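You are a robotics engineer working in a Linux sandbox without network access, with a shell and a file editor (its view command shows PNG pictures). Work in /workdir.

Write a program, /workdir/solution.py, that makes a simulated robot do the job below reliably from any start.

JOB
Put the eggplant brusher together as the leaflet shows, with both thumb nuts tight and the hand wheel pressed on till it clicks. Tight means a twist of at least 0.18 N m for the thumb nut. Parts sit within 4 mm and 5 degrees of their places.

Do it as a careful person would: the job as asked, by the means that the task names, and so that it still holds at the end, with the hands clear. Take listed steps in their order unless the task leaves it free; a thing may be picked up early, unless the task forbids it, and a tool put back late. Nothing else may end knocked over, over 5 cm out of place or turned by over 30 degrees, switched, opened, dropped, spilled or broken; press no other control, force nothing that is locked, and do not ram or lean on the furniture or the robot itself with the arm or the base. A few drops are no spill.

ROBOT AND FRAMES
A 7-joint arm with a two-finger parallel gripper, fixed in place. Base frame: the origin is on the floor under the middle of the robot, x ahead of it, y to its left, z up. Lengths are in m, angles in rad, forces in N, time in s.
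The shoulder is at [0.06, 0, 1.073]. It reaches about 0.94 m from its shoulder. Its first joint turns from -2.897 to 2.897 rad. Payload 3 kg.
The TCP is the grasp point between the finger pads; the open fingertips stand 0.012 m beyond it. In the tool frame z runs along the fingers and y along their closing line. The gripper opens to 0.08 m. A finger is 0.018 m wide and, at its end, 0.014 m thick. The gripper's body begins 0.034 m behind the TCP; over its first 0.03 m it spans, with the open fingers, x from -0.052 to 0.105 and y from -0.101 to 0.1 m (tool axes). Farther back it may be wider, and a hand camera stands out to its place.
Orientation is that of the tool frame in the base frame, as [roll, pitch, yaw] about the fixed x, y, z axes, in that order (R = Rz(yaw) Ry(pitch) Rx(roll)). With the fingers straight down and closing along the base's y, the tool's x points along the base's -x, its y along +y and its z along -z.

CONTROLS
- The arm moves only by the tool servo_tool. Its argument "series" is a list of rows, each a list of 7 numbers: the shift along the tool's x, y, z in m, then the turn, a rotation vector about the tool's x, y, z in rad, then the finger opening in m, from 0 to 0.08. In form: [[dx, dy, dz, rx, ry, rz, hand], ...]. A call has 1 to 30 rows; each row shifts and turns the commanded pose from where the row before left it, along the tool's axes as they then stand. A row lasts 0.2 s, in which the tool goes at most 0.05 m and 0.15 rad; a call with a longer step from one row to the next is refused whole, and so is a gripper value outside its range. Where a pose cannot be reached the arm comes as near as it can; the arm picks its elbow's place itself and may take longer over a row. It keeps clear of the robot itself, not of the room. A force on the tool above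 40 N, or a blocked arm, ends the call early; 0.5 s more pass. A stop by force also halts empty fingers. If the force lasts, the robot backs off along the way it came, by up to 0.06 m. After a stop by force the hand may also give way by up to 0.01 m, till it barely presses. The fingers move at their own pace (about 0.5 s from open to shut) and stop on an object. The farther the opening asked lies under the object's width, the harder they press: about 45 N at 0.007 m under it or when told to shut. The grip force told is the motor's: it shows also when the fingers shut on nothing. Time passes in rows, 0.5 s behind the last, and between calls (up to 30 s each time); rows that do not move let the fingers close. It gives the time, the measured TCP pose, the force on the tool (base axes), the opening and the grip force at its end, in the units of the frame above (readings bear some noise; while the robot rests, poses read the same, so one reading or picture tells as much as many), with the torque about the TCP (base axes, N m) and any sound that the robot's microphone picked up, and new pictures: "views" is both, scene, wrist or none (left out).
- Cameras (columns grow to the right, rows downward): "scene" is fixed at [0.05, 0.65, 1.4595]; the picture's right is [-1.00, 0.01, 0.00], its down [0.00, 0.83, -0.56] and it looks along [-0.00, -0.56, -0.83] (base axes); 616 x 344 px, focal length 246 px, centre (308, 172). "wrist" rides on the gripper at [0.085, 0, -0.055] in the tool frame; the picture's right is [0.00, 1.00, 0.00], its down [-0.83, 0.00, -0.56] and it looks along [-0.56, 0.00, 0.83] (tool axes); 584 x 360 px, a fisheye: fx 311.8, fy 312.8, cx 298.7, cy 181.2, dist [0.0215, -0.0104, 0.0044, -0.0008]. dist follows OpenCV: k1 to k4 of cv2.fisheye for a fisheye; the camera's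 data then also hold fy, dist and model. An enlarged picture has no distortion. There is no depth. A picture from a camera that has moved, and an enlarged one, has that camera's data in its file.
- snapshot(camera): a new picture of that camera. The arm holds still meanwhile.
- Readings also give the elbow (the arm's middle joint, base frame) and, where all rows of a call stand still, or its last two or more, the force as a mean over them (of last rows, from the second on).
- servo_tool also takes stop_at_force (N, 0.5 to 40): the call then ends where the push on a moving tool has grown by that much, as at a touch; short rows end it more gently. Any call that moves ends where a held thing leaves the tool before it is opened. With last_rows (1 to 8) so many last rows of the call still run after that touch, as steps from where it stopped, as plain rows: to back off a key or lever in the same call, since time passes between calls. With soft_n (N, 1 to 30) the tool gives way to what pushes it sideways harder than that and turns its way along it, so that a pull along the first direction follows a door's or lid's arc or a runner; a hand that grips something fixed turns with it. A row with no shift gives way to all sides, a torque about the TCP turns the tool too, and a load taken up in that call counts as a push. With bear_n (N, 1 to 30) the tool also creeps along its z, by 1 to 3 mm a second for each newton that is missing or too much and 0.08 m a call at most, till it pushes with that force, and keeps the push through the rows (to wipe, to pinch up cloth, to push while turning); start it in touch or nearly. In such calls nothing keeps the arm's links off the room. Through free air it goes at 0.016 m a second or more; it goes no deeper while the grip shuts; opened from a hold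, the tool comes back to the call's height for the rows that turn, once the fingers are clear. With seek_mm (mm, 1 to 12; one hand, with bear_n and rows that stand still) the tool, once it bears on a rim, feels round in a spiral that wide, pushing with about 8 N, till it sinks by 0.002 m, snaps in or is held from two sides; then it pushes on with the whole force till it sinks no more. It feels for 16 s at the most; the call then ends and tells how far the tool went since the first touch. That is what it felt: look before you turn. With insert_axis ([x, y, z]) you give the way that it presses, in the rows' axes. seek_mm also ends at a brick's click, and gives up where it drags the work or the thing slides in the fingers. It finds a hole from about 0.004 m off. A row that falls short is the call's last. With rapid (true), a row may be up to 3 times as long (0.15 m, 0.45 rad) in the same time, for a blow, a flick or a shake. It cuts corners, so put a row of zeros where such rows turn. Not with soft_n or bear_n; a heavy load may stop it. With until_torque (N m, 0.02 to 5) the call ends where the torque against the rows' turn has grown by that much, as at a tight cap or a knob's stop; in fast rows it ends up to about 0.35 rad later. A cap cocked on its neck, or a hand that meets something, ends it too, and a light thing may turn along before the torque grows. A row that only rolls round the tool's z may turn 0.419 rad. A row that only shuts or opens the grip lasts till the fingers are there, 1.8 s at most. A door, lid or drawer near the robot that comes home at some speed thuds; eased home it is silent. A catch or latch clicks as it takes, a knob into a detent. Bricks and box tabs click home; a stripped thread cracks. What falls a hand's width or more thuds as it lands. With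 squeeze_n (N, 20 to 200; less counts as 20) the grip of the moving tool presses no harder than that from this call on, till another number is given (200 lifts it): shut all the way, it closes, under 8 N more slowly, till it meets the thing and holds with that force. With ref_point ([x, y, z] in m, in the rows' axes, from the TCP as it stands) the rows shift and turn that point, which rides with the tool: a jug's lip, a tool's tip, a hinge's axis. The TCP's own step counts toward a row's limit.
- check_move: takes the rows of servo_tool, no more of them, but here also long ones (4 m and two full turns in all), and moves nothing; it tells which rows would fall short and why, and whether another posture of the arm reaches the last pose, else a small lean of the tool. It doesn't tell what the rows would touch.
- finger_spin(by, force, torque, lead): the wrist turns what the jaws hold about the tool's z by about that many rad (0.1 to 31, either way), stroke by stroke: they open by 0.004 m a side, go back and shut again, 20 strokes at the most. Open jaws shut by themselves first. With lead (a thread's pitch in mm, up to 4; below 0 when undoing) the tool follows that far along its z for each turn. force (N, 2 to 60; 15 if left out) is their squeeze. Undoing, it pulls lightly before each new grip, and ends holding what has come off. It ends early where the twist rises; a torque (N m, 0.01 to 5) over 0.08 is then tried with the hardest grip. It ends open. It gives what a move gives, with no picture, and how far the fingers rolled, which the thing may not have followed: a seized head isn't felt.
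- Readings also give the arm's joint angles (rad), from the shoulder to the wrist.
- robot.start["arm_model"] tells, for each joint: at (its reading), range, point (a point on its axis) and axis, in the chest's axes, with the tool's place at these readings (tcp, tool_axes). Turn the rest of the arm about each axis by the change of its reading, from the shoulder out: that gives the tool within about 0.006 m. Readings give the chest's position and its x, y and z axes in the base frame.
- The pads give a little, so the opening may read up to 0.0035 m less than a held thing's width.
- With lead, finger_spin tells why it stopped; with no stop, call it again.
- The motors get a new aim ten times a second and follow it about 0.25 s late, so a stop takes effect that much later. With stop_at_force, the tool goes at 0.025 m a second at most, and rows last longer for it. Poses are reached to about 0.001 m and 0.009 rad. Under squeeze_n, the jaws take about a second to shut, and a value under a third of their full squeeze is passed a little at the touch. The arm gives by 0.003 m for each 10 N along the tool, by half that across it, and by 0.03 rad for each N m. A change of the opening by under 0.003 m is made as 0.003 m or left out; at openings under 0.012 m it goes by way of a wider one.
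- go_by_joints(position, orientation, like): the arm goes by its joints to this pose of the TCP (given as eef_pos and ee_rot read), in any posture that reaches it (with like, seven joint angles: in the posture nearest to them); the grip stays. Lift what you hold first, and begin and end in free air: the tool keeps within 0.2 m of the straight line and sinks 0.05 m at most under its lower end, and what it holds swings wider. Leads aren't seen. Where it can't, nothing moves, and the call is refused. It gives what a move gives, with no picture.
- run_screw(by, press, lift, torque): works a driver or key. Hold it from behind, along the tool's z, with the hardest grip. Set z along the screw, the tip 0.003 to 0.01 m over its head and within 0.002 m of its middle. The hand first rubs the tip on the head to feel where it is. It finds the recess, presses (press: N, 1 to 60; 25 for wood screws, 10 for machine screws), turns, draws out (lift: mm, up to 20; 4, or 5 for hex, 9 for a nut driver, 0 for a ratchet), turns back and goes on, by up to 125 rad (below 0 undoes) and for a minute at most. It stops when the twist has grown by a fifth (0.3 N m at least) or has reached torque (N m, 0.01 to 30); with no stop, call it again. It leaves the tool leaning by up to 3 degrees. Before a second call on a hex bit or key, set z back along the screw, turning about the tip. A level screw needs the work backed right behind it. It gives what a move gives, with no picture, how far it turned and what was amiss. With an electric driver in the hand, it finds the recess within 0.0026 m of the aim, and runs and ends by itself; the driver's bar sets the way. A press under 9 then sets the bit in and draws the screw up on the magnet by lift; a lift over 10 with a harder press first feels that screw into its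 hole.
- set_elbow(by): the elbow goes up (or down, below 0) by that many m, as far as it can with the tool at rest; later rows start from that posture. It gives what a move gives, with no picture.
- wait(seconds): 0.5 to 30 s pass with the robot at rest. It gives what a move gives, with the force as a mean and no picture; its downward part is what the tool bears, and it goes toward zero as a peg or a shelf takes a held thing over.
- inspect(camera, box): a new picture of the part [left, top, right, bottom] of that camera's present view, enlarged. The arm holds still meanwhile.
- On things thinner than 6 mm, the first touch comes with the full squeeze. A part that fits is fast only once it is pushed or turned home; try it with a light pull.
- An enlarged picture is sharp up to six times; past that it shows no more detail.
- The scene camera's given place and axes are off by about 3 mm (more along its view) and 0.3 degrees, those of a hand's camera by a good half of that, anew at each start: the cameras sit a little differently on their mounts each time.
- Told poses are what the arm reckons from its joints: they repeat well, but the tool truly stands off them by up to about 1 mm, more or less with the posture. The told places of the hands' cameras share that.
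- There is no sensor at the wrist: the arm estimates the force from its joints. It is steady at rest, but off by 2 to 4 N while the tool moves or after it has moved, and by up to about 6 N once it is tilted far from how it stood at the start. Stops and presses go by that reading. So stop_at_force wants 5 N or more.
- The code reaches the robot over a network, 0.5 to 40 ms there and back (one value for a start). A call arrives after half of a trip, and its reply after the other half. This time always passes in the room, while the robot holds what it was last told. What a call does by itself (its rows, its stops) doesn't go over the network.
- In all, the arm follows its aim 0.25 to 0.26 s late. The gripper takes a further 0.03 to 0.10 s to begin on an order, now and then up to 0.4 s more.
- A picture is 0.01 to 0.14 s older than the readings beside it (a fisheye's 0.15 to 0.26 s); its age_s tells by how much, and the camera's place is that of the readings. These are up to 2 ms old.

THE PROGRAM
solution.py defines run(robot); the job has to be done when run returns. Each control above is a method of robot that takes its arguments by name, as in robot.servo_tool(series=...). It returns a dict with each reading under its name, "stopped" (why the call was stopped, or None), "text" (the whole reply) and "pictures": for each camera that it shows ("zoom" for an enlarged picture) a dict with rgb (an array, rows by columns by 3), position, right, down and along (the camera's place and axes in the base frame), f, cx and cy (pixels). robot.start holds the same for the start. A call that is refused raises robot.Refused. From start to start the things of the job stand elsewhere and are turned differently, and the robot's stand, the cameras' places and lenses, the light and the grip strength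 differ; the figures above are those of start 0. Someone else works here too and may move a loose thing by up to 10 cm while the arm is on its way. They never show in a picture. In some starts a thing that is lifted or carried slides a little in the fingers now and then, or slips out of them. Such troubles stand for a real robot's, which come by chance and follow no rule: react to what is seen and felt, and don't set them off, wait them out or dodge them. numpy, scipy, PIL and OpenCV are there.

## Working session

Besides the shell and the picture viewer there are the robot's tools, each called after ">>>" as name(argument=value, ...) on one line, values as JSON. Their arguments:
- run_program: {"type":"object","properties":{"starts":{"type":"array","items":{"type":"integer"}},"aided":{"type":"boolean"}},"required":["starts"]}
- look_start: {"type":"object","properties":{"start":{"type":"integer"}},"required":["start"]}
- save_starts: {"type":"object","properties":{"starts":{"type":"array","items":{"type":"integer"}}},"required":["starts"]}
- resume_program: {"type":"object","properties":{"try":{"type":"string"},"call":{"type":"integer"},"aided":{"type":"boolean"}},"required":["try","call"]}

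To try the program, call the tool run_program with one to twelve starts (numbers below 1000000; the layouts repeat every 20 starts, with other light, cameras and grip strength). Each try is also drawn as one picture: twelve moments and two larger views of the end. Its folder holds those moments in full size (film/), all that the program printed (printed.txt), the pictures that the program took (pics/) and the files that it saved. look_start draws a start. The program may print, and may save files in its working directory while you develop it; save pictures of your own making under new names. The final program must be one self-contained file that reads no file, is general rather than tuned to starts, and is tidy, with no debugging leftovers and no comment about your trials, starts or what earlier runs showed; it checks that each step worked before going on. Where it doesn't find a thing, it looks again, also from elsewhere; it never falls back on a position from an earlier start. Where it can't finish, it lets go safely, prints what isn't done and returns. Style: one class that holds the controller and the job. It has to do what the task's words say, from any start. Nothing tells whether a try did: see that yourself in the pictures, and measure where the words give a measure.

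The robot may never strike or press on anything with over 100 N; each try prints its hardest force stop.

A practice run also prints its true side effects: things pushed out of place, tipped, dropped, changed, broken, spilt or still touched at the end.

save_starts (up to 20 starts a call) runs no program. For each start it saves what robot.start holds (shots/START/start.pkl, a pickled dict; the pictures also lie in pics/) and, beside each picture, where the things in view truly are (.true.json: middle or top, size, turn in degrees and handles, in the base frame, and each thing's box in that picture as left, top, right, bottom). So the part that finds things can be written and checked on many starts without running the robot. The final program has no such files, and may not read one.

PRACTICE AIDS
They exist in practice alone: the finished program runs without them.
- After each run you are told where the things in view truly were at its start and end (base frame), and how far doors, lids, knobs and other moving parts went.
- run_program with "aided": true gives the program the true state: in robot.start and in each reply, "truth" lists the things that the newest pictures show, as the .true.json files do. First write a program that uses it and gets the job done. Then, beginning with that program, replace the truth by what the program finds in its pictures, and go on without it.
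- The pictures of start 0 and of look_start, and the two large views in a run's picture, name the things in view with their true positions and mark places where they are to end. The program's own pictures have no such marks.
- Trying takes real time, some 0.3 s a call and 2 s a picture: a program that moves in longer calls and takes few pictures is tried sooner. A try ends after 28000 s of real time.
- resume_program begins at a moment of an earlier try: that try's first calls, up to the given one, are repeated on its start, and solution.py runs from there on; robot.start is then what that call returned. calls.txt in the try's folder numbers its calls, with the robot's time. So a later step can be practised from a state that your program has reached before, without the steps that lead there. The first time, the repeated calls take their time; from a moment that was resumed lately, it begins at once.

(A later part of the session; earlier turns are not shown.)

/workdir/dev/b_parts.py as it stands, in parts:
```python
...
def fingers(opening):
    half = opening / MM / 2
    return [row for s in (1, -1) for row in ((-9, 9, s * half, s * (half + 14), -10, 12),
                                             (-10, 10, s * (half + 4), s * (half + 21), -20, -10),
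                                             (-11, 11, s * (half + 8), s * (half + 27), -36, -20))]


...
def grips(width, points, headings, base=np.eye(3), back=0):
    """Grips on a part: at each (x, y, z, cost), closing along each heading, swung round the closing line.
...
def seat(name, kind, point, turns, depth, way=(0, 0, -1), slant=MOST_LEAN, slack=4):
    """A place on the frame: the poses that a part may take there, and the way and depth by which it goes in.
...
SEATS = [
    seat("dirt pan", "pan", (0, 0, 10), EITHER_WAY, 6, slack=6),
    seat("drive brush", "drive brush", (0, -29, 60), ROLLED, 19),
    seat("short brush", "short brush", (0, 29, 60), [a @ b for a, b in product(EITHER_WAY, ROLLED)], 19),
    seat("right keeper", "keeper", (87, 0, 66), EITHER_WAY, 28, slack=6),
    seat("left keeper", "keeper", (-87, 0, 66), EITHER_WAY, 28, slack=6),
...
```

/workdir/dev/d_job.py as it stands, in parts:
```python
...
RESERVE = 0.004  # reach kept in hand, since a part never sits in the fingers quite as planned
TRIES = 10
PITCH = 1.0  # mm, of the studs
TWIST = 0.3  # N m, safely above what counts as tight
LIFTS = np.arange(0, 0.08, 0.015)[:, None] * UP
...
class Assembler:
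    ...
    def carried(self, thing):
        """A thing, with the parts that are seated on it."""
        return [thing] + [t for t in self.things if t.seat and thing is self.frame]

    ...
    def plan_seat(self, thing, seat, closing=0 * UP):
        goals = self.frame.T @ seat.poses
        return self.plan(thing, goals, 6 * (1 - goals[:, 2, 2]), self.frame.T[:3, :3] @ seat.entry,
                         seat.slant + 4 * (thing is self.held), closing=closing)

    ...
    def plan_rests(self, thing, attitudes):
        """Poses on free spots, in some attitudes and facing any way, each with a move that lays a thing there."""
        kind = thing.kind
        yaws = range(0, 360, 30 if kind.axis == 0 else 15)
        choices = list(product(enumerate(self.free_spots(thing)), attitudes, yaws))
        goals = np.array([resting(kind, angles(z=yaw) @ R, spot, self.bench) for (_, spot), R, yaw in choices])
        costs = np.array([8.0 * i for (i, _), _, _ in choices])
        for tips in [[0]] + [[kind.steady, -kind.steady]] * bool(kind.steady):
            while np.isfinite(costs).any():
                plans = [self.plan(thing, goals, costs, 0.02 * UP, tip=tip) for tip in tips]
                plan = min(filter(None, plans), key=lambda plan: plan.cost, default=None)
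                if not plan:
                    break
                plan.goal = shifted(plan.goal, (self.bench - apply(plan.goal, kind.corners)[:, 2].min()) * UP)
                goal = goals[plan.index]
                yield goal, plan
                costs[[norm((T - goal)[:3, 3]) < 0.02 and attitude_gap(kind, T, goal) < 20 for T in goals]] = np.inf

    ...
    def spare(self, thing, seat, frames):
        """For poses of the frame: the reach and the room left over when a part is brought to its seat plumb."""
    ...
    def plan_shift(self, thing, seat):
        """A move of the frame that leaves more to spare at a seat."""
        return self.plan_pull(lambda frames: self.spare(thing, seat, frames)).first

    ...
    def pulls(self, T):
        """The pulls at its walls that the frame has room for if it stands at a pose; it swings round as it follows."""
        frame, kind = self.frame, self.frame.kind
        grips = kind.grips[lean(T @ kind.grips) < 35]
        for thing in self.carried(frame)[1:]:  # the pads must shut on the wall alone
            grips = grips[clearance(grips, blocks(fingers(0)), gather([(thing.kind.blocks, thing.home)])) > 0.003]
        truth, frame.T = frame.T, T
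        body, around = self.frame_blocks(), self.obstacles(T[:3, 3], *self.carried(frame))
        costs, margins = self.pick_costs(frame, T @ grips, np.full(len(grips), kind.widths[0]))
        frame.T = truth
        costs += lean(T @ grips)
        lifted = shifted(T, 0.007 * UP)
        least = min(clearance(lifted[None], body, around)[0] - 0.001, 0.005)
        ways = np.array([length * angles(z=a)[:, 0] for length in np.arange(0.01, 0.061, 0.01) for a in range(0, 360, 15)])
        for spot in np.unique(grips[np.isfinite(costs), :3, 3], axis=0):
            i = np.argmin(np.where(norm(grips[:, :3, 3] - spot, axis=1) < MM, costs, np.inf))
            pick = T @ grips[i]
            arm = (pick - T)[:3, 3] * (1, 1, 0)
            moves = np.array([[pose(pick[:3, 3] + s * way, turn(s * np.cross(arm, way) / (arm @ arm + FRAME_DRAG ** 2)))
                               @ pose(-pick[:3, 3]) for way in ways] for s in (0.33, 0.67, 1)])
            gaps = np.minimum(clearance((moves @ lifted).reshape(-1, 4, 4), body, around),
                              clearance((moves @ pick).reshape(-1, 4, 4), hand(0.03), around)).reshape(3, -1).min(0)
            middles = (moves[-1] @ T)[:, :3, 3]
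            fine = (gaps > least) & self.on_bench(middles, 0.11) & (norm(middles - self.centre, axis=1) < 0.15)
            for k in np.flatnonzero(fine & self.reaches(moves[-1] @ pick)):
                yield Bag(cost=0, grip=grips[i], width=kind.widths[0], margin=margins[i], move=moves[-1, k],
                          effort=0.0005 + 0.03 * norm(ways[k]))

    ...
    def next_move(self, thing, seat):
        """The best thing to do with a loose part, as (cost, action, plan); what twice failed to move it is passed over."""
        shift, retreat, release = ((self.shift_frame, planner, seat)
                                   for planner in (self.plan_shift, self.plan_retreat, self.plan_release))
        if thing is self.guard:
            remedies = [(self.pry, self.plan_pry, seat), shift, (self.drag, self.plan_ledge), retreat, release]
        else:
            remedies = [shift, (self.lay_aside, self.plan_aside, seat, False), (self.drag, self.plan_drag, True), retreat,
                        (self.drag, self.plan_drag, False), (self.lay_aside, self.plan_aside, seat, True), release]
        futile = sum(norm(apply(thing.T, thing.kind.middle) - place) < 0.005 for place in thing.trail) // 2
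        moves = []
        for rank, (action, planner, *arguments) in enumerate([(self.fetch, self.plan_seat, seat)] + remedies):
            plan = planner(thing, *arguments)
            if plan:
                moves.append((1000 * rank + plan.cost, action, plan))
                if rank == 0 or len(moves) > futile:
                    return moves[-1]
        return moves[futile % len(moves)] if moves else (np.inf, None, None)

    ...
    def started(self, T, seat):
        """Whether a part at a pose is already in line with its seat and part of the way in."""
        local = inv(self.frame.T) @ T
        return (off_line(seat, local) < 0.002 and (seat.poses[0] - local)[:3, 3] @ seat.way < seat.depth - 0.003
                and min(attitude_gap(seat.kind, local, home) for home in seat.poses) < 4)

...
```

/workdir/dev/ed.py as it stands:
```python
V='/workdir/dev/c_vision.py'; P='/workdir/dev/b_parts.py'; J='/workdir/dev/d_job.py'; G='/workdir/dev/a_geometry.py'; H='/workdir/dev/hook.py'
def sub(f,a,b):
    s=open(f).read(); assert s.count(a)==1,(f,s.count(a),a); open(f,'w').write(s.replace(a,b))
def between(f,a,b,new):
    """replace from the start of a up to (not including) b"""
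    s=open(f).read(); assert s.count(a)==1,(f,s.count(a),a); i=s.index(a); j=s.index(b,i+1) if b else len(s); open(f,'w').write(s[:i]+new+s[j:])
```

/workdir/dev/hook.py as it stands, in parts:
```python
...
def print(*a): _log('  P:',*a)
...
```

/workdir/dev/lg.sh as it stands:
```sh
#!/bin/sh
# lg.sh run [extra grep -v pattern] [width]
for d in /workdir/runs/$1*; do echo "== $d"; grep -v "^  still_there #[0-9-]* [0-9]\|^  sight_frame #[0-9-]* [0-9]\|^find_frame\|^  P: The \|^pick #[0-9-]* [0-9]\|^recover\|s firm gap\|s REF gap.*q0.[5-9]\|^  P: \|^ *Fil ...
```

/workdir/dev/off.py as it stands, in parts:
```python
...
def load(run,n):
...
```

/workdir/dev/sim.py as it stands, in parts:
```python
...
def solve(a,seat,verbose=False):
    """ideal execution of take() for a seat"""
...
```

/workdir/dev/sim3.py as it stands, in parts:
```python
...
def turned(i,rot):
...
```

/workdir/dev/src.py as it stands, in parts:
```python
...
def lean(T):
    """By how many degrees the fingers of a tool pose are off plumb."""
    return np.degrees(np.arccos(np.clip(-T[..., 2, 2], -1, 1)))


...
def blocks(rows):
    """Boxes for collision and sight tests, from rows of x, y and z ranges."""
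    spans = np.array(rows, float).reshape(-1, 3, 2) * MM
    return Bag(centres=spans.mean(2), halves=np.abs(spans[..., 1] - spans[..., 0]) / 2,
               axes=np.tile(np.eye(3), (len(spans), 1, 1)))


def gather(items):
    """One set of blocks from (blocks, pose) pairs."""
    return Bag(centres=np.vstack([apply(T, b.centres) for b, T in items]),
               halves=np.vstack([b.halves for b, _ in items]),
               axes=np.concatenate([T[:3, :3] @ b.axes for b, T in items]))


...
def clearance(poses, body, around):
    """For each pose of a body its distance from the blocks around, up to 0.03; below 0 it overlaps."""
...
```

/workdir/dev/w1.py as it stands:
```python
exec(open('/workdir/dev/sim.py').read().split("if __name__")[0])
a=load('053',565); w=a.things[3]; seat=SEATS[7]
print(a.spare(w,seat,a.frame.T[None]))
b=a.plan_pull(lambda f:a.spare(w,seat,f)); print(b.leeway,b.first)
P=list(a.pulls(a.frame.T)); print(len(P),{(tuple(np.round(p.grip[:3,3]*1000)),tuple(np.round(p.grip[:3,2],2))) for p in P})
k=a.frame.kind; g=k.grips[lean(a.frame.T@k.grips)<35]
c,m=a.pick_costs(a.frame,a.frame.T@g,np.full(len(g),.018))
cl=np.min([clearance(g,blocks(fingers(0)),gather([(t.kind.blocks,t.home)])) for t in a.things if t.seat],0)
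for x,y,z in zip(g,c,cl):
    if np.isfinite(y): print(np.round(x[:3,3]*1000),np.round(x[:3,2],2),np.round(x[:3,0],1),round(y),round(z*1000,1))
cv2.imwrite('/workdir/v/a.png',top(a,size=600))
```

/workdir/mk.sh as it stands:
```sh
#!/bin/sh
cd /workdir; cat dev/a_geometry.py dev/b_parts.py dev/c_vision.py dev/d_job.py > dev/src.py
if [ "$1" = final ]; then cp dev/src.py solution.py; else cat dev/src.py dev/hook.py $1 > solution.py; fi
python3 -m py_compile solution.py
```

```bash
cd /workdir; cat dev/c_vision.py
```

```text
# ---------------------------------------------------------------- vision

FOUND = 0.52  # the score from which a fit counts as the thing
SURE = 0.68  # and from which nothing else can pass for it
FREE = (15, 15, 15, 20, 20, 20)  # spreads of a fit: mm along, degrees about x, y, z
LOOSE = (8, 8, 6, 15, 15, 10)
LEVEL = (8, 8, 0.5, 0.1, 0.1, 5)
KNOWN = (2, 2, 1, 2, 2, 2)
STANDING = (2, 2, 0.1, 0.05, 0.05, 1)


def white_balance(rgb):
    """Channel gains that give the blue bench its standard colour; None if too little of it shows."""
    pixels = cv2.blur(rgb, (5, 5))[::3, ::3].reshape(-1, 3).astype(np.float32) + 1
    bright = pixels[pixels.min(1) >= np.percentile(pixels.min(1), 80)]
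    r, g, b = (pixels / np.median(bright, 0)).T
    blue = (b > 1.2 * r) & (b < 1.9 * r) & (g > 1.08 * r) & (b > g) & (b > 0.25)
    return np.float32([0.375, 0.46, 0.53]) / np.median(pixels[blue], 0) if blue.mean() > 0.03 else None


def colour_masks(rgb, gains):
    balanced = cv2.GaussianBlur(rgb.astype(np.float32), (0, 0), 1.0) * gains
    h, s, v = cv2.split(cv2.cvtColor(balanced, cv2.COLOR_RGB2HSV))
    printed = np.uint8(((h > 85) & (h < 130) | (h > 245) & (h < 310)) & (s > 0.25))
    cv2.drawContours(printed, cv2.findContours(printed, cv2.RETR_EXTERNAL, cv2.CHAIN_APPROX_SIMPLE)[0], -1, 1, -1)
    yellow = (h > 37) & (h < 85) & ((s > 0.42) | (s > 0.2) & (v > 0.85))
    dark = (v < 0.7) & (s < 0.12) | (v < 0.42) & (s < 0.17) | (v < 0.25) & (s < 0.25) | (v < 0.15) & (s < 0.45)
    glare = rgb[..., :2].min(2) > 222
    labels = cv2.connectedComponents(np.uint8(glare))[1]
    gleam = glare & ~np.isin(labels, np.r_[labels[[0, -1]].ravel(), labels[:, [0, -1]].ravel()])
    vague = glare | (v < 0.22) | (h > 85) & (h < 130) & (s > 0.5)  # glare, deep shade and mirrored green
    return {
        "green": (h > 130) & (h < 180) & (s > 0.25),
        "yellow": yellow,
        "brass": yellow | ((h < 120) & (s > 0.72) | gleam) & (printed == 0),  # it mirrors what is around it
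        "orange": (h > 20) & (h < 37) & (s > 0.6) | (h > 15) & (h < 22) & (s > 0.45),
        "red": ((h < 12) | (h > 340)) & (s > 0.3) | (h < 20) & (s > 0.55),
        "wood": (h > 15) & (h < 42) & (s > 0.22) & (s < 0.62),
        "dark": cv2.morphologyEx(np.uint8(dark), cv2.MORPH_OPEN, np.ones((5, 5), np.uint8)) > 0,
        "white": (s < 0.17) & (v > 0.25),
        "bench": (h > 185) & (h < 230) & (s > 0.18) & (v > 0.22) & (v < 0.85),
        "print": printed > 0,
        "maybe": vague,
        "maybe orange": vague | (h > 8) & (h < 28) & (s > 0.25),  # what is behind the guard shows through
        "any": v >= 0,
    }


def doubtful(view, colour):
    """Where a view can't tell whether a thing of some colour is there."""
    return view.masks.get("maybe " + colour, view.masks["maybe"])


def make_view(picture, gains, mount, near):
    """A pinhole picture with its camera; mount corrects the camera's told pose, near are the hand's blocks."""
    axes = np.array([picture["right"], picture["down"], picture["along"]]).T
    told = pose(picture["position"], turn(turn_vector(axes)))
    rgb = picture["rgb"]
    return Bag(told=told, T=told @ mount, f=picture["f"], centre=np.array([picture["cx"], picture["cy"]]) - 0.5,
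               rgb=rgb, tone=cv2.GaussianBlur(np.sqrt(rgb.astype(np.float32) + 4), (0, 0), 0.8),
               masks=colour_masks(rgb, gains), shape=rgb.shape[:2], near=near, field=np.ones(rgb.shape[:2], bool))


def project(view, points):
    q = (points - view.T[:3, 3]) @ view.T[:3, :3]
    return view.centre + view.f * q[..., :2] / np.maximum(q[..., 2:], 5 * MM)


def on_level(view, pixels, height):
    """Where the rays of the pixels meet a level plane."""
    flat = (np.asarray(pixels) - view.centre) / view.f
    rays = np.concatenate([flat, np.ones_like(flat[..., :1])], -1) @ view.T[:3, :3].T
    return view.T[:3, 3] + rays * (height - view.T[2, 3]) / np.minimum(rays[..., 2:], -0.05)


def in_picture(view, pixels, margin=0):
    return ((pixels >= margin) & (pixels <= np.array(view.shape[::-1]) - 1 - margin)).all(-1)


def pixels_per_m(view, point):
    return view.f / max((point - view.T[:3, 3]) @ view.T[:3, 2], 0.03)


def has_colour(views, colour, points):
    """Which points show the colour in one of the views."""
    found = np.zeros(points.shape[:-1], bool)
    for view in views:
        pixels = project(view, points)
        inside = in_picture(view, pixels)
        u, v = np.round(pixels[inside]).astype(int).T
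        found[inside] |= view.masks[colour][v, u]
    return found


def paint(shape, outlines):
    """A mask of the convex hulls of some sets of pixels."""
    mask = np.zeros(shape, np.uint8)
    for pixels in outlines:
        cv2.fillConvexPoly(mask, cv2.convexHull(np.int32(np.clip(pixels, -4000, 4000) * 8)), 1, shift=3)
    return mask > 0


def outlines(view, kind, T):
    return [project(view, apply(T, solid.corners)) for solid in kind.painted]


def evidence(view, kind, others, floor):
    """Where a view shows the kind's colour and no other thing claims it, and where it plainly doesn't."""
    corners = block_corners(gather([(view.near, np.eye(4))] + [(t.kind.blocks, t.T) for t in others]))
    ahead = ((corners - view.T[:3, 3]) @ view.T[:3, 2]).min(1) > 5 * MM
    covered = paint(view.shape, project(view, corners[ahead & (corners[..., 2].max(1) > floor)]))
    coloured = np.any([view.masks[colour] for colour in kind.colours], 0)
    own = coloured & ~paint(view.shape, project(view, block_corners(view.near)))
    for colour in {t.kind.colour for t in others}:
        own &= ~(view.masks[colour] & paint(view.shape, [o for t in others if t.kind.colour == colour
                                                         for o in outlines(view, t.kind, t.T)]))
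    return own, ~coloured & ~covered & ~doubtful(view, kind.colour)


def stamp(view, kind, T, scale):
    """The outline of a thing, filled, and a band round it, at a scale of the picture; with their corner pixel."""
    pixels = [(o + 0.5) * scale - 0.5 for o in outlines(view, kind, T)]
    band = max(2, int(round(4 * MM * scale * pixels_per_m(view, T[:3, 3]))))
    corner = np.floor(np.vstack(pixels).min(0)).astype(int) - band - 1
    size = np.minimum(np.ceil(np.vstack(pixels).max(0)).astype(int) + band + 2 - corner, 400)
    inside = paint(tuple(size[::-1]), [p - corner for p in pixels]).astype(np.float32)
    rim = cv2.dilate(inside, np.ones((2 * band + 1,) * 2, np.uint8)) - inside
    return inside / max(inside.sum(), 1), rim / max(rim.sum(), 1), corner


def shrink(view, kind, others, level):
    """The evidence of a view, scaled down to what the kind's size calls for."""
    across = kind.size * pixels_per_m(view, on_level(view, view.centre, level))
    side = int(np.clip((45 + 150 * kind.size) / across, 0.1, 1) * view.shape[1])
    scale = side / view.shape[1]
    size = (side, int(round(view.shape[0] * scale)))
    own, lacking = (cv2.resize(m.astype(np.float32), size, interpolation=cv2.INTER_AREA)
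                    for m in evidence(view, kind, others, level + 10 * MM))
    return Bag(view=view, scale=scale, own=own, lacking=lacking, whole=np.ones_like(own))


def window(image, corner, shape):
    return cv2.warpAffine(image, np.float32([[1, 0, -corner[0]], [0, 1, -corner[1]]]), shape[::-1],
                          flags=cv2.INTER_NEAREST)


def agreement(maps, kind, T):
    """How well the colour fills the thing's outline and stops there (up to 1), and how much of it shows."""
    total = seen = 0.0
    for m in maps:
        if (apply(T, kind.middle) - m.view.T[:3, 3]) @ m.view.T[:3, 2] < 0.03:
            continue
        inside, rim, corner = stamp(m.view, kind, T, m.scale)
        own, lacking = window(m.own, corner, inside.shape), window(m.lacking, corner, inside.shape)
        shown = ((own + lacking) * inside).sum()
        spill = (own * rim).sum() / max((window(m.whole, corner, rim.shape) * rim).sum(), 0.05)
        total += ((own - lacking) * inside).sum() - shown * spill
        seen += shown
    return total / max(seen, 0.7), seen


def resting(kind, R, point, level):
    """The pose of a thing that lies on a level with its middle over a point."""
    T = pose((0, 0, 0), R)
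    return shifted(T, [*(point - R @ kind.middle)[:2], level - apply(T, kind.corners)[:, 2].min()])


def best_overlap(m, kind, R, point, level, radius):
    """Slides the outline of a thing that lies turned by R over a view, round a point; the best (score, pose)."""
    T = resting(kind, R, point, level)
    reach = int(radius * pixels_per_m(m.view, point) * m.scale) + 2
    inside, rim, corner = stamp(m.view, kind, T, m.scale)
    own, lacking = (window(image, corner - reach, tuple(np.add(inside.shape, 2 * reach))) for image in (m.own, m.lacking))
    score = cv2.matchTemplate(own - lacking, inside, cv2.TM_CCORR) - cv2.matchTemplate(own, rim, cv2.TM_CCORR)
    _, value, _, at = cv2.minMaxLoc(score)
    middle = apply(T, kind.middle)
    pixel = project(m.view, middle) + (np.array(at) - reach) / m.scale
    return value + favour(kind, T), shifted(T, on_level(m.view, pixel, middle[2]) - middle)


def likely_poses(m, kind, point, level):
    """Distinct poses round a point whose outlines suit a view."""
    found = sorted((best_overlap(m, kind, angles(z=yaw) @ rest, point, level, kind.size / 2) for rest in kind.rests
                    for yaw in range(0, 1 if kind.axis is not None and abs(rest[2, kind.axis]) > 0.9 else kind.yaws, 18)),
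                   key=lambda f: -f[0])
    chosen = []
    for value, T in found:
        if len(chosen) < 8 and value > max(found[0][0] - 0.25, 0) and all(attitude_gap(kind, T, c) > 40 for c in chosen):
            chosen.append(max((best_overlap(m, kind, angles(z=yaw) @ T[:3, :3], apply(T, kind.middle), level, kind.size / 10)
                               for yaw in (-8, -4, 0, 4, 8)), key=lambda f: f[0])[1])
    return chosen


def favour(kind, T):
    """A thing most likely lies its usual way."""
    return 0.05 * (T[2, 2] > 0.95 or kind.axis == 0 and abs(T[2, 0]) < 0.2)


def attitude_gap(kind, A, B):
    """The angle in degrees between two poses of a thing; a round thing's own spin doesn't count."""
    if kind.axis is None:
        return np.degrees(norm(turn_vector(A[:3, :3].T @ B[:3, :3])))
    return np.degrees(np.arccos(np.clip(A[:3, kind.axis] @ B[:3, kind.axis], -1, 1)))


def visible_edges(view, kind, T, around):
    eye = apply(inv(T), view.T[:3, 3])
    toward = unit(eye - kind.points)
    a, b = (toward * kind.first).sum(1), (toward * kind.second).sum(1)
    points = apply(T, kind.points)
    index = np.flatnonzero(np.where(kind.sharp, np.maximum(a, b) > 0.02, a * b < 0)
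                           & in_picture(view, project(view, points), 4))
    index = index[~behind_solids(kind.solids, kind.points[index], eye)]
    return index[~behind_blocks(gather([(view.near, np.eye(4))] + around), points[index], view.T[:3, 3])]


def match_edges(view, kind, T, index, reach):
    """For edge points of the model: the offset in pixels to the edge in the picture, its worth and its slope."""
    points = apply(T, kind.points[index])
    pixels = project(view, points)
    along = unit(project(view, points + kind.tangents[index] @ T[:3, :3].T * MM) - pixels)
    across = np.c_[-along[:, 1], along[:, 0]]
    steps = np.arange(-int(reach) - 4, int(reach) + 5)
    line = np.float32(pixels[:, None] + steps[:, None] * across[:, None])
    tones = sum(cv2.remap(view.tone, line + np.float32(side * along[:, None]), None, cv2.INTER_LINEAR,
                          borderMode=cv2.BORDER_REPLICATE) for side in (-1.5, 0, 1.5)) / 3
    own = cv2.remap(np.uint8(view.masks[kind.colour] | doubtful(view, kind.colour)), line, None, cv2.INTER_NEAREST)
    slope = norm(tones[:, 2:] - tones[:, :-2], axis=2)
    before, here, after = slope[:, :-2], slope[:, 1:-1], slope[:, 2:]
    worth = np.where(cv2.dilate(own, np.ones((1, 7), np.uint8))[:, 2:-2] | kind.bare[index, None], 1.0, 0.3)
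    peaks = ((here >= before) & (here > after)) * worth * np.minimum(here, 1.5)
    peaks *= np.exp(-0.5 * (steps[2:-2] / reach) ** 2)
    best = np.arange(len(points)), peaks.argmax(1)
    before, here, after = before[best], here[best], after[best]
    offset = steps[2:-2][best[1]] + np.clip(0.5 * (before - after) / np.minimum(before - 2 * here + after, -1e-6), -0.5, 0.5)
    q = (points - view.T[:3, 3]) @ view.T[:3, :3]
    gradient = (np.c_[across, -(across * q[:, :2]).sum(1) / q[:, 2]] * view.f / q[:, 2:]) @ view.T[:3, :3].T
    return points, offset, (peaks[best] > 0) * worth[best] * np.clip((here - 0.15) / 0.5, 0, 1), gradient


def fit_edges(views, kind, T, pivot, spread, around, reaches=(5, 3.5, 2.5, 1.5, 1, 0.6, 0.4), mount=None):
    """Moves a pose till the model's edges lie on those of the views; gives it with the share that do.

    spread: how far it may plausibly shift (mm) along and turn (degrees) about the axes of pivot.
    reaches: how far (mm) to look for an edge in each round. With a mount, that is fitted too, in place.
    """
    sigma = np.r_[np.array(spread[:3]) * MM, np.radians(spread[3:]), [] if mount is None else [3 * MM] * 3 + [0.004] * 3]
    x, local, quality = np.zeros(len(sigma)), inv(pivot) @ T, 0.0
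    for count, reach in enumerate(reaches):
        if count % 3 == 0:
            shown = [(v, i) for v in views for i in [visible_edges(v, kind, T, around)] if len(i) > 5]
        if not shown:
            break
        rows = []
        for view, index in shown:
            pixels = float(np.clip(reach * MM * pixels_per_m(view, T[:3, 3]), 2, 30))
            points, offset, worth, g = match_edges(view, kind, T, index, pixels)
            A, C = pivot[:3, :3], view.T[:3, :3]
            rows.append(np.c_[offset, worth, np.full(len(g), pixels), g @ A,
                              np.cross(points - apply(pivot, x[:3]), g) @ A,
                              -g @ C, -np.cross(points - view.T[:3, 3], g) @ C])
        rows = np.vstack(rows)
        offset, worth, pixels, J = rows[:, 0], rows[:, 1], rows[:, 2], rows[:, 3:3 + len(x)]
        step = np.zeros(len(x))
        for share in (1, 2, 3, 3):
            w = worth / (1 + ((offset - J @ step) * share / pixels) ** 2) ** 2 / 4
            step = np.linalg.solve(J.T @ (J * w[:, None]) + np.diag(sigma ** -2), J.T @ (w * offset) - x / sigma ** 2)
        x += step
        T = pivot @ pose(x[:3], turn(x[3:6])) @ local
        quality = float(np.mean(worth * (np.abs(offset - J @ step) < np.maximum(pixels * 0.75, 1.2))))
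        if mount is not None:
            mount[:] = mount @ pose(step[6:9], turn(step[9:]))
            for view in views:
                view.T = view.told @ mount
    return unspun(kind, T, pivot @ local), quality


def unspun(kind, T, like):
    """A round thing's pose without the spin about its own axis that it has against another pose."""
    if kind.axis is None:
        return T
    old, new = like[:3, kind.axis], T[:3, kind.axis]
    return pose(T[:3, 3], turn(unit(np.cross(old, new)) * np.radians(attitude_gap(kind, like, T))) @ like[:3, :3])


def edge_tally(views, kind, T, around):
    """How many edge points of the model the views bear out, and how many should show."""
    matched = count = 0
    for view in views:
        index = visible_edges(view, kind, T, around)
        if len(index):
            reach = max(2.0, 0.8 * MM * pixels_per_m(view, T[:3, 3]))
            _, offset, worth, _ = match_edges(view, kind, T, index, reach)
            matched, count = matched + (worth * (np.abs(offset) < reach)).sum(), count + len(index)
    return np.array([matched, count])


def has_room(kind, T, others):
    """Whether a thing can be at a pose without cutting into another; holders and seats are drawn too coarsely to tell."""
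    solid = [(t.kind.blocks, t.T) for t in others if t.kind.colour not in ("wood", "any")]
    at_seat = any(off_line(seat, inv(t.T) @ T) < 0.008 for t in others if t.name == "frame"
                  for seat in SEATS if seat.kind is kind)
    return not solid or at_seat or kind.colour == "wood" or clearance(T[None], kind.blocks, gather(solid))[0] > -0.005


def measure(views, maps, kind, T, others, spread):
    """Fits a lying thing near a pose; the score joins the agreement of its outline and of its edges."""
    around = [(t.kind.blocks, t.T) for t in others]
    T, quality = fit_edges(views, kind, T, pose(apply(T, kind.middle)), spread, around)
    filled, seen = agreement(maps, kind, T)
    return Bag(T=T, score=(filled + quality) / 2 + favour(kind, T), filled=filled, quality=quality, seen=seen,
               denied=seen > 0.3 and filled * max(0.7 / seen, 1) + 2 * quality < 0.65)


def colour_patches(m, kind, level):
    """Where a view shows most of the kind's colour on the bench, as (amount, map, point)."""
    width = max(3, int(0.6 * kind.size * m.scale * pixels_per_m(m.view, on_level(m.view, m.view.centre, level))))
    own = m.own * cv2.resize(np.float32(m.view.field), m.own.shape[::-1])
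    amount = cv2.blur(own, (width, width), borderType=cv2.BORDER_CONSTANT)
    for _ in range(4):
        _, value, _, at = cv2.minMaxLoc(amount)
        cv2.circle(amount, at, int(1.3 * width), 0, -1)
        if value > 0.04:
            yield value, m, on_level(m.view, np.array(at) / m.scale, level + kind.height / 2)


def jostle(views, maps, kind, best, others, merit):
    """Improves a poor fit by trying poses all round it, for a thing may have come to rest at any slant."""
    chance = np.random.default_rng(0)
    for _ in range(80):
        if best.quality > 0.78 and merit(best) > 0.8:
            break
        middle, scale = apply(best.T, kind.middle), chance.uniform(0.3, 1)
        trials = [pose(middle + chance.normal(0, 0.1 * scale * kind.size, 3), turn(chance.normal(0, 0.35 * scale, 3)))
                  @ shifted(best.T, -middle) for _ in range(6)]
        fit = measure(views, maps, kind, max(trials, key=lambda T: agreement(maps, kind, T)[0]), others, FREE)
        best = max(best, fit, key=merit)
    return best


def first_guesses(maps, kind, level, heights, wanted):
    """The most promising poses at the patches of a kind's colour; wanted tells which points are worth a try."""
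    def promise(T, height):
        filled, seen = agreement(maps, kind, T)
        return filled + favour(kind, T) + 0.1 * min(seen, 1.5) - 0.5 * abs(height), T

    tried, starts = [], []
    for _, m, point in sorted((p for m in maps for p in colour_patches(m, kind, level)), key=lambda p: -p[0]):
        if not wanted(point) or len(tried) == 10 or sum(norm(point - p) < kind.size / 2 for p in tried) > 1:
            continue
        tried.append(point)
        for T in likely_poses(m, kind, point, level):
            middle = apply(T, kind.middle)
            u, v = np.clip(project(m.view, middle), 0, np.array(m.view.shape[::-1]) - 1).astype(int)
            ray = m.view.T[:3, 3] - middle
            if m.view.field[v, u]:
                starts.append(max((promise(shifted(T, ray * h / ray[2]), h) for h in heights), key=lambda s: s[0]))
    starts.sort(key=lambda s: -s[0])
    return [T for value, T in starts[:6] if value > max(starts[0][0] - 0.2, 0.15)]


def detect(views, kind, others, level, spread, heights=(0,), guess=None, least=FOUND, thorough=False, avoid=(),
           like=None):
    """Searches the views for a thing of a kind; the best find with at least some score, if there is one.

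    With a guess of its pose it looks only near that, else anywhere but near the points to avoid.
    like: an earlier pose of a thing that can't have been turned right round since.
    """
    def wanted(point):
        if guess is None:
            return all(norm((point - other)[:2]) > kind.size / 2 for other in avoid)
        return norm((point - apply(guess, kind.middle))[:2]) < 0.03 + kind.size / 2

    def possible(fit):
        sunk = spread is LOOSE and apply(fit.T, kind.corners)[:, 2].min() < level - 0.012
        return not sunk and has_room(kind, fit.T, others)

    def merit(fit):
        return fit.score + 0.1 * min(fit.seen, 1.5) - 0.3 * (not possible(fit))

    maps = [shrink(v, kind, others, level) for v in views]
    starts = first_guesses(maps, kind, level, heights, wanted) + [guess] * (guess is not None)
    if not starts:
        return None
    best = max((measure(views, maps, kind, T, others, spread) for T in starts), key=merit)
    if spread is LOOSE and least < SURE and (thorough or 0.3 < best.score < SURE):
        best = jostle(views, maps, kind, best, others, merit)
    if kind.twin is not None:
        around = [(t.kind.blocks, t.T) for t in others]
        gain = edge_tally(views, kind, best.T @ kind.twin, around) - edge_tally(views, kind, best.T, around)
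        if gain[0] > 0.4 * gain[1] if like is None else attitude_gap(kind, best.T, like) > 90:
            best = measure(views, maps, kind, best.T @ kind.twin, others, spread)
    return best if best.score > least and best.seen > 0.3 and possible(best) else None


def follow_hold(view, kind, known, tool, around, doubt):
    """The pose of a thing between the fingers, and the share of its edges that bear it out.

    It counts as still at the known pose unless another fits better by the doubt, and by more the less that
    one lies straight below it.
    """
    def share(T):
        matched, count = edge_tally([view], kind, T, around)
        return matched / max(count, expected, 1)

    def worth(T):
        slide = apply(T @ inv(known), tool[:3, 3]) - tool[:3, 3]
        odd = norm(slide - UP * min(slide[2], 0)) / MM + attitude_gap(kind, T, known) / (1 + sag / 2)
        return share(T) - min(0.015 * odd, 0.12)

    expected, sag = edge_tally([view], kind, known, around)[1], kind.sag
    firm = fit_edges([view], kind, known, tool, (0.3, 0.3, 0.3, 0.4, 0.5, 0.4), around, (1.5, 1, 0.6))[0]
    starts = [drawn(0, 0, z, angles(x=tip)) for tip, z in product({0, sag, -sag}, (0, 4, 8))]
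    fits = [fit_edges([view], kind, tool @ start @ inv(tool) @ known, tool, (1, 0.5, 3, 1 + sag, 2, 1), around,
                      (3, 2.5, 1.5, 1, 0.6, 0.4))[0] for start in starts]
    starts = [drawn(0, 0, 0, angles(y=swing)) for swing in (0, 8, -8)]
    if max(map(share, fits)) < 0.65:
        starts += [drawn(x, 0, z, angles(y=swing)) for x, z, swing in product((0, 7, -7), (0, 6), (0, 15, -15, 28, -28))]
    fits += [fit_edges([view], kind, tool @ start @ inv(tool) @ known, tool, (4, 0.5, 4, 1 + sag, 8, 1), around)[0]
             for start in starts]
    if max(map(share, fits)) < 0.8:
        fits += [fit_edges([view], kind, known @ drawn(0, way * y, 0), tool, (4, 0.5, 4, 1, 4, 1), around)[0]
                 for y in range(12, kind.slide + 1, 7) for way in (1, -1)]
    slid = max(fits, key=worth)
    T = slid if worth(slid) > max(share(firm) + doubt, 0.3) else firm
    return T, share(T)


def bench_points(view, level):
    """Where a view shows the blue bench top."""
    v, u = np.nonzero(cv2.erode(np.uint8(view.masks["bench"]), np.ones((7, 7), np.uint8))[::2, ::2])
    return on_level(view, np.c_[u, v] * 2.0, level)[:, :2]


def find_leaflet(views, centre, back):
    """The pose of the leaflet's lower edge: a white strip with bench before it, behind the centre."""
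    best = 0, None
    for skew in np.arange(-24, 24.1, 1.5):
        R = angles(z=skew) @ np.c_[np.cross(back, UP), back, UP]
        x, y = np.meshgrid(np.arange(-0.4, 0.4, 0.005), np.arange(0.05, 0.3, 0.002))
        points = centre + np.dstack([x, y, 0 * x]) @ R.T
        edge = has_colour(views, "bench", points)[:-3] & has_colour(views, "white", points)[3:]
        _, value, _, (i, j) = cv2.minMaxLoc(cv2.blur(np.float32(edge), (85, 3), borderType=cv2.BORDER_CONSTANT))
        if value > best[0]:
            best = value, pose(points[j + 2, i], R)
    return best[1] if best[0] > 0.25 else None
```

```bash
cd /workdir; export OMP_NUM_THREADS=1; cat > dev/w2.py <<'E'
exec(open('/workdir/dev/sim.py').read().split("if __name__")[0])
a=load('053',565); k=a.frame.kind; g=k.grips[lean(a.frame.T@k.grips)<35]
g=g[(g[:,0,3]>0)&(g[:,1,3]!=0)&(g[:,0,1]>0)]
S=[t for t in a.things if t.seat]; print([t.seat.name for t in S])
for x in g:
    print(np.round(x[:3,3]*1000),np.round(x[:3,2],2),[round(clearance(x[None],blocks(fingers(0)),gather([(t.kind.blocks,t.home)]))[0]*1000,1) for t in S])
E
python3 dev/w2.py
```

```text
['drive brush', 'short brush', 'dirt pan', 'left keeper', 'right keeper', 'right thumb nut', 'left thumb nut']
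[ 87. -61.  70.] [ 0.  0. -1.] [np.float64(2.2), np.float64(30.0), np.float64(26.9), np.float64(30.0), np.float64(5.4), np.float64(30.0), np.float64(30.0)]
[ 87. -61.  70.] [ 0.    0.14 -0.99] [np.float64(0.6), np.float64(30.0), np.float64(28.1), np.float64(30.0), np.float64(7.8), np.float64(30.0), np.float64(30.0)]
[ 87. -61.  70.] [-0.   -0.14 -0.99] [np.float64(2.6), np.float64(30.0), np.float64(25.8), np.float64(30.0), np.float64(3.0), np.float64(30.0), np.float64(30.0)]
[ 87. -61.  70.] [ 0.    0.26 -0.97] [np.float64(0.1), np.float64(30.0), np.float64(29.2), np.float64(30.0), np.float64(7.8), np.float64(30.0), np.float64(30.0)]
[ 87. -61.  70.] [-0.   -0.26 -0.97] [np.float64(2.7), np.float64(30.0), np.float64(25.0), np.float64(30.0), np.float64(0.7), np.float64(25.3), np.float64(30.0)]
[ 87. -61.  70.] [ 0.    0.5  -0.87] [np.float64(0.1), np.float64(30.0), np.float64(29.5), np.float64(30.0), np.float64(7.1), np.float64(30.0), np.float64(30.0)]
[ 87. -61.  70.] [-0.   -0.5  -0.87] [np.float64(1.1), np.float64(30.0), np.float64(24.1), np.float64(30.0), np.float64(-2.3), np.float64(13.8), np.float64(30.0)]
[87. 61. 70.] [ 0.  0. -1.] [np.float64(30.0), np.float64(2.0), np.float64(27.5), np.float64(30.0), np.float64(5.4), np.float64(30.0), np.float64(30.0)]
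[87. 61. 70.] [ 0.    0.14 -0.99] [np.float64(30.0), np.float64(2.4), np.float64(26.4), np.float64(30.0), np.float64(3.1), np.float64(30.0), np.float64(30.0)]
[87. 61. 70.] [-0.   -0.14 -0.99] [np.float64(30.0), np.float64(0.8), np.float64(28.5), np.float64(30.0), np.float64(6.8), np.float64(30.0), np.float64(30.0)]
[87. 61. 70.] [ 0.    0.26 -0.97] [np.float64(30.0), np.float64(2.5), np.float64(25.6), np.float64(30.0), np.float64(0.9), np.float64(25.9), np.float64(30.0)]
[87. 61. 70.] [-0.   -0.26 -0.97] [np.float64(30.0), np.float64(0.8), np.float64(29.5), np.float64(30.0), np.float64(6.8), np.float64(30.0), np.float64(30.0)]
[87. 61. 70.] [ 0.    0.5  -0.87] [np.float64(30.0), np.float64(0.8), np.float64(24.7), np.float64(30.0), np.float64(-3.2), np.float64(14.1), np.float64(30.0)]
[87. 61. 70.] [-0.   -0.5  -0.87] [np.float64(30.0), np.float64(0.8), np.float64(29.5), np.float64(30.0), np.float64(6.1), np.float64(30.0), np.float64(30.0)]
```

```bash
cd /workdir; export OMP_NUM_THREADS=1; cat > /tmp/e.py <<'E'
exec(open('/workdir/dev/ed.py').read())
sub(J,'''        for thing in self.carried(frame)[1:]:  # the pads must shut on the wall alone
            grips = grips[clearance(grips, blocks(fingers(0)), gather([(thing.kind.blocks, thing.home)])) > 0.003]
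''','''        for keeper in (t for t in self.things if t.seat and t.name == "keeper"):  # the pads must shut on the wall alone
            grips = grips[clearance(grips, blocks(fingers(0)), gather([(keeper.kind.blocks, keeper.home)])) > 0.0025]
''')
sub(J,'''            if not plan:
                break
            action(thing, plan)
''','''            if not plan or action != self.fetch and len(thing.trail) > MOST_MOVES:
                break
            action(thing, plan)
''')
sub(J,'''TRIES = 10
''','''TRIES = 10
MOST_MOVES = 20  # how often one part may be moved about on the bench
''')
sub(J,'''for home in seat.poses) < 4)''','''for home in seat.poses) < 4 + seat.kind.slide / 10)''')
E
python3 - <<'E'
s=open('/tmp/e.py').read().split("sub(J,'''for home")[0]; exec(s)
E
./mk.sh; python3 dev/w1.py | head -3 | cut -c1-400; timeout 560 python3 dev/sim3.py 0
```

```text
[-0.00606648]
0.01173990343610394 namespace(cost=0, grip=array([[-2.22044605e-16, -1.00000000e+00,  0.00000000e+00,
         8.70000000e-02],
0 0 r0.726 moved 0/0 []
0 1 r0.764 moved 0/0 ['FAIL splash guard LOOP']
0 2 r0.580 moved 0/0 []
0 3 r0.731 moved 0/0 []
0 4 r0.747 moved 0/0 ['FAIL splash guard LOOP']
0 5 r0.686 moved 58/5 ['left keeper(t0): shift[51. 27.]/5 aside269 ok60']
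0 6 r0.664 moved 0/0 []
0 7 r0.655 moved 0/0 []
0 8 r0.730 moved 0/0 []
0 9 r0.665 moved 0/0 []
0 10 r0.591 moved 0/0 []
0 11 r0.675 moved 20/0 ['left thumb nut(t0): shift[-16.  11.]/0 aside72 ok0']
0 12 r0.759 moved 0/0 []
0 13 r0.704 moved 0/0 []
0 14 r0.628 moved 0/0 []
0 15 r0.621 moved 0/0 []
0 16 r0.692 moved 0/0 []
0 17 r0.727 moved 0/0 []
0 18 r0.623 moved 0/0 []
0 19 r0.628 moved 0/0 []
```

```bash
cd /workdir; export OMP_NUM_THREADS=1; grep -n "MOST_MOVES\|keeper in" dev/d_job.py; cat > dev/w3.py <<'E'
exec(open('/workdir/dev/sim3.py').read().split("if __name__=='__main__':\n    rot")[0])
for i in (1,4):
    a=turned(i,0)
    for s in SEATS[:-1]: x=solve(a,s)
    g=a.guard; s=SEATS[-1]
    print(i,fmt(g.T),fmt(a.frame.T),a.plan_seat(g,s), a.spare(g,s,a.frame.T[None]))
    c,act,p=a.next_move(g,s); print(c,act.__name__, getattr(p,'rise',None))
    print('shift',a.plan_shift(g,s) is not None)
E
python3 dev/w3.py
```

```text
9:MOST_MOVES = 20  # how often one part may be moved about on the bench
792:        for keeper in (t for t in self.things if t.seat and t.name == "keeper"):  # the pads must shut on the wall alone
1141:            if not plan or action != self.fetch and len(thing.trail) > MOST_MOVES:
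1 [679.2 233.1 750.0 | -1.6 -0.1 138.0] [695.0 424.6 740.2 | 0.0 0.0 -53.1] None [-0.02680131]
986.0 pry 0.5110234149377528
shift True
4 [552.1 286.2 748.5 | -0.7 -0.5 134.1] [619.3 495.9 740.5 | 0.0 0.0 -53.8] None [-0.00887445]
986.0 pry 0.5334156110211068
shift True
```

```bash
cd /workdir; export OMP_NUM_THREADS=1; cat > /tmp/e.py <<'E'
exec(open('/workdir/dev/ed.py').read())
sub(J,'''[(self.pry, self.plan_pry, seat), shift, (self.drag''','''[shift, (self.pry, self.plan_pry, seat), (self.drag''')
E
python3 /tmp/e.py; ./mk.sh; (timeout 560 python3 dev/sim3.py 0 1 4 3 14 > /tmp/s0.txt; timeout 400 python3 dev/sim3.py 180 >> /tmp/s0.txt) & timeout 560 python3 dev/sim3.py 270 > /tmp/s1.txt; wait; grep -v '\[\]$' /tmp/s0.txt /tmp/s1.txt | cut -c1-260; wc -l /tmp/s[01].txt
```

```text
/tmp/s0.txt:0 1 r0.764 moved 32/13 ['splash guard(t0): shift[ -9. -31.]/13 ok1']
/tmp/s0.txt:0 4 r0.747 moved 17/8 ['splash guard(t0): shift[ -3. -17.]/-8 ok0']
/tmp/s0.txt:180 5 r0.686 moved 58/5 ['left keeper(t0): shift[-51. -27.]/5 aside269 ok62']
/tmp/s0.txt:180 11 r0.675 moved 19/2 ['left thumb nut(t0): shift[ 14. -13.]/2 aside68 ok0']
/tmp/s1.txt:270 0 r0.726 moved 55/55 ['left keeper(t0): shift[-1. 32.]/18 ok20', 'left thumb nut(t0): shift[14. 38.]/16 shift[-21. -34.]/11 aside36 ok0', 'hand wheel(t0): shift[ 6. 24.]/11 ok23']
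/tmp/s1.txt:270 1 r0.764 moved 46/49 ['left keeper(t0): shift[12. 38.]/16 shift[-0. 32.]/18 ok44', 'left thumb nut(t0): shift[ 1. 27.]/14 shift[-14. -39.]/16 ok27', 'hand wheel(t0): shift[-43. -16.]/-8 shift[-52. -24.]/-7 ok16']
/tmp/s1.txt:270 2 r0.580 moved 57/5 ['left keeper(t0): shift[-51.  26.]/-5 drag80/-19 ok12']
/tmp/s1.txt:270 3 r0.731 moved 45/19 ['left keeper(t0): shift[3. 9.]/6 shift[ 23. -34.]/-10 ok76', 'hand wheel(t0): shift[-12. -19.]/-15 ok16']
/tmp/s1.txt:270 4 r0.747 moved 55/9 ['left keeper(t0): shift[ 51. -20.]/9 drag125/5 ok64']
/tmp/s1.txt:270 6 r0.664 moved 40/2 ['left keeper(t0): shift[ 30. -25.]/-2 ok41']
/tmp/s1.txt:270 7 r0.658 moved 9/8 ['left keeper(t0): shift[-15.  26.]/8 ok57', 'hand wheel(t0): shift[  8. -36.]/-17 ok16']
/tmp/s1.txt:270 8 r0.730 moved 56/10 ['left keeper(t0): shift[ 34. -20.]/2 drag140/9 ok44', 'left thumb nut(t0): shift[ -8. -29.]/-13 aside39 ok-0']
/tmp/s1.txt:270 9 r0.674 moved 52/12 ['left keeper(t0): shift[-21.  38.]/13 ok46', 'hand wheel(t0): shift[-39. -30.]/-1 ok16']
/tmp/s1.txt:270 12 r0.759 moved 71/17 ['left keeper(t0): shift[ 52. -26.]/6 drag125/-7 ok10', 'left thumb nut(t0): shift[-20. -34.]/11 aside37 ok-0']
/tmp/s1.txt:270 13 r0.710 moved 60/2 ['left keeper(t0): shift[-15. -39.]/15 shift[ 6. -0.]/-3 shift[  7. -24.]/-11 drag50/-38 ok9']
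/tmp/s1.txt:270 14 r0.628 moved 50/2 ['hand wheel(t0): shift[-42. -26.]/-2 ok16']
/tmp/s1.txt:270 15 r0.621 moved 49/10 ['left keeper(t0): shift[-29.  40.]/10 aside105 ok6']
/tmp/s1.txt:270 17 r0.727 moved 13/20 ['left keeper(t0): shift[ 23. -19.]/-2 shift[-19.  40.]/-15 ok135', 'left thumb nut(t0): shift[18.  9.]/12 ok10', 'hand wheel(t0): shift[-15. -17.]/-15 ok18']
  24 /tmp/s0.txt
  18 /tmp/s1.txt
  42 total
```

```bash
cd /workdir; export OMP_NUM_THREADS=1; cat > /tmp/e.py <<'E'
exec(open('/workdir/dev/ed.py').read())
sub(J,'''for home in seat.poses) < 4)''','''for home in seat.poses) < 8)''')
E
python3 /tmp/e.py; ./mk.sh; tail -3 solution.py; awk 'length>120{print FILENAME": "FNR": "length}' dev/[abcd]_*.py; python3 -m pyflakes dev/src.py 2>&1 | head; df -h /workdir | tail -1; du -sh runs; cat dev/l2.sh
```

```text
        _log('calls',a.robot.n,'cpu %.0f'%(_time.process_time()-_T0))
        if KEEP: _pickle.dump(_VIEWS,open('views.pkl','wb'))
KEEP=True
dev/b_parts.py: 64: 123
dev/b_parts.py: 85: 122
dev/b_parts.py: 138: 131
dev/b_parts.py: 148: 126
dev/c_vision.py: 174: 122
dev/c_vision.py: 185: 122
dev/c_vision.py: 189: 121
dev/c_vision.py: 190: 125
dev/c_vision.py: 236: 125
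dev/c_vision.py: 248: 121
dev/c_vision.py: 300: 122
dev/c_vision.py: 419: 121
dev/d_job.py: 209: 123
dev/d_job.py: 259: 124
dev/d_job.py: 269: 123
dev/d_job.py: 353: 121
dev/d_job.py: 497: 126
dev/d_job.py: 689: 123
dev/d_job.py: 709: 123
dev/d_job.py: 770: 121
dev/d_job.py: 801: 123
dev/d_job.py: 838: 123
dev/d_job.py: 844: 122
dev/d_job.py: 921: 123
dev/d_job.py: 1030: 121
dev/d_job.py: 1251: 122
python3.13: No module named pyflakes
/dev/vda        252G   22G   60G  27% /
21G	runs
#!/bin/sh
/workdir/dev/lg.sh "$1" '^locate.*err\|^confirm #[0-9-]* [0-9]\|^plan_seat\|^plan_aside.*none\|^insert #[0-9-]* [0-9]\|^slot_in #[0-9-]* [0-9]\|finger_spin\(:\| STOP the twist\)\|^tighten #[0-9-]* [0-9]\|try 0 at\|^calibrate #[0-9-]* [0-9]\|^survey #[0-9-]* [0-9]\|heard: snap\|^press_on #[0-9-]* [0-9]\|^set_down #[0-9-]* [0-9]\|^drag #[0-9-]* [0-9]\|^pick\|^shift_frame #[0-9-]* [0-9]\|it sank and bears' ${2:-140}
```

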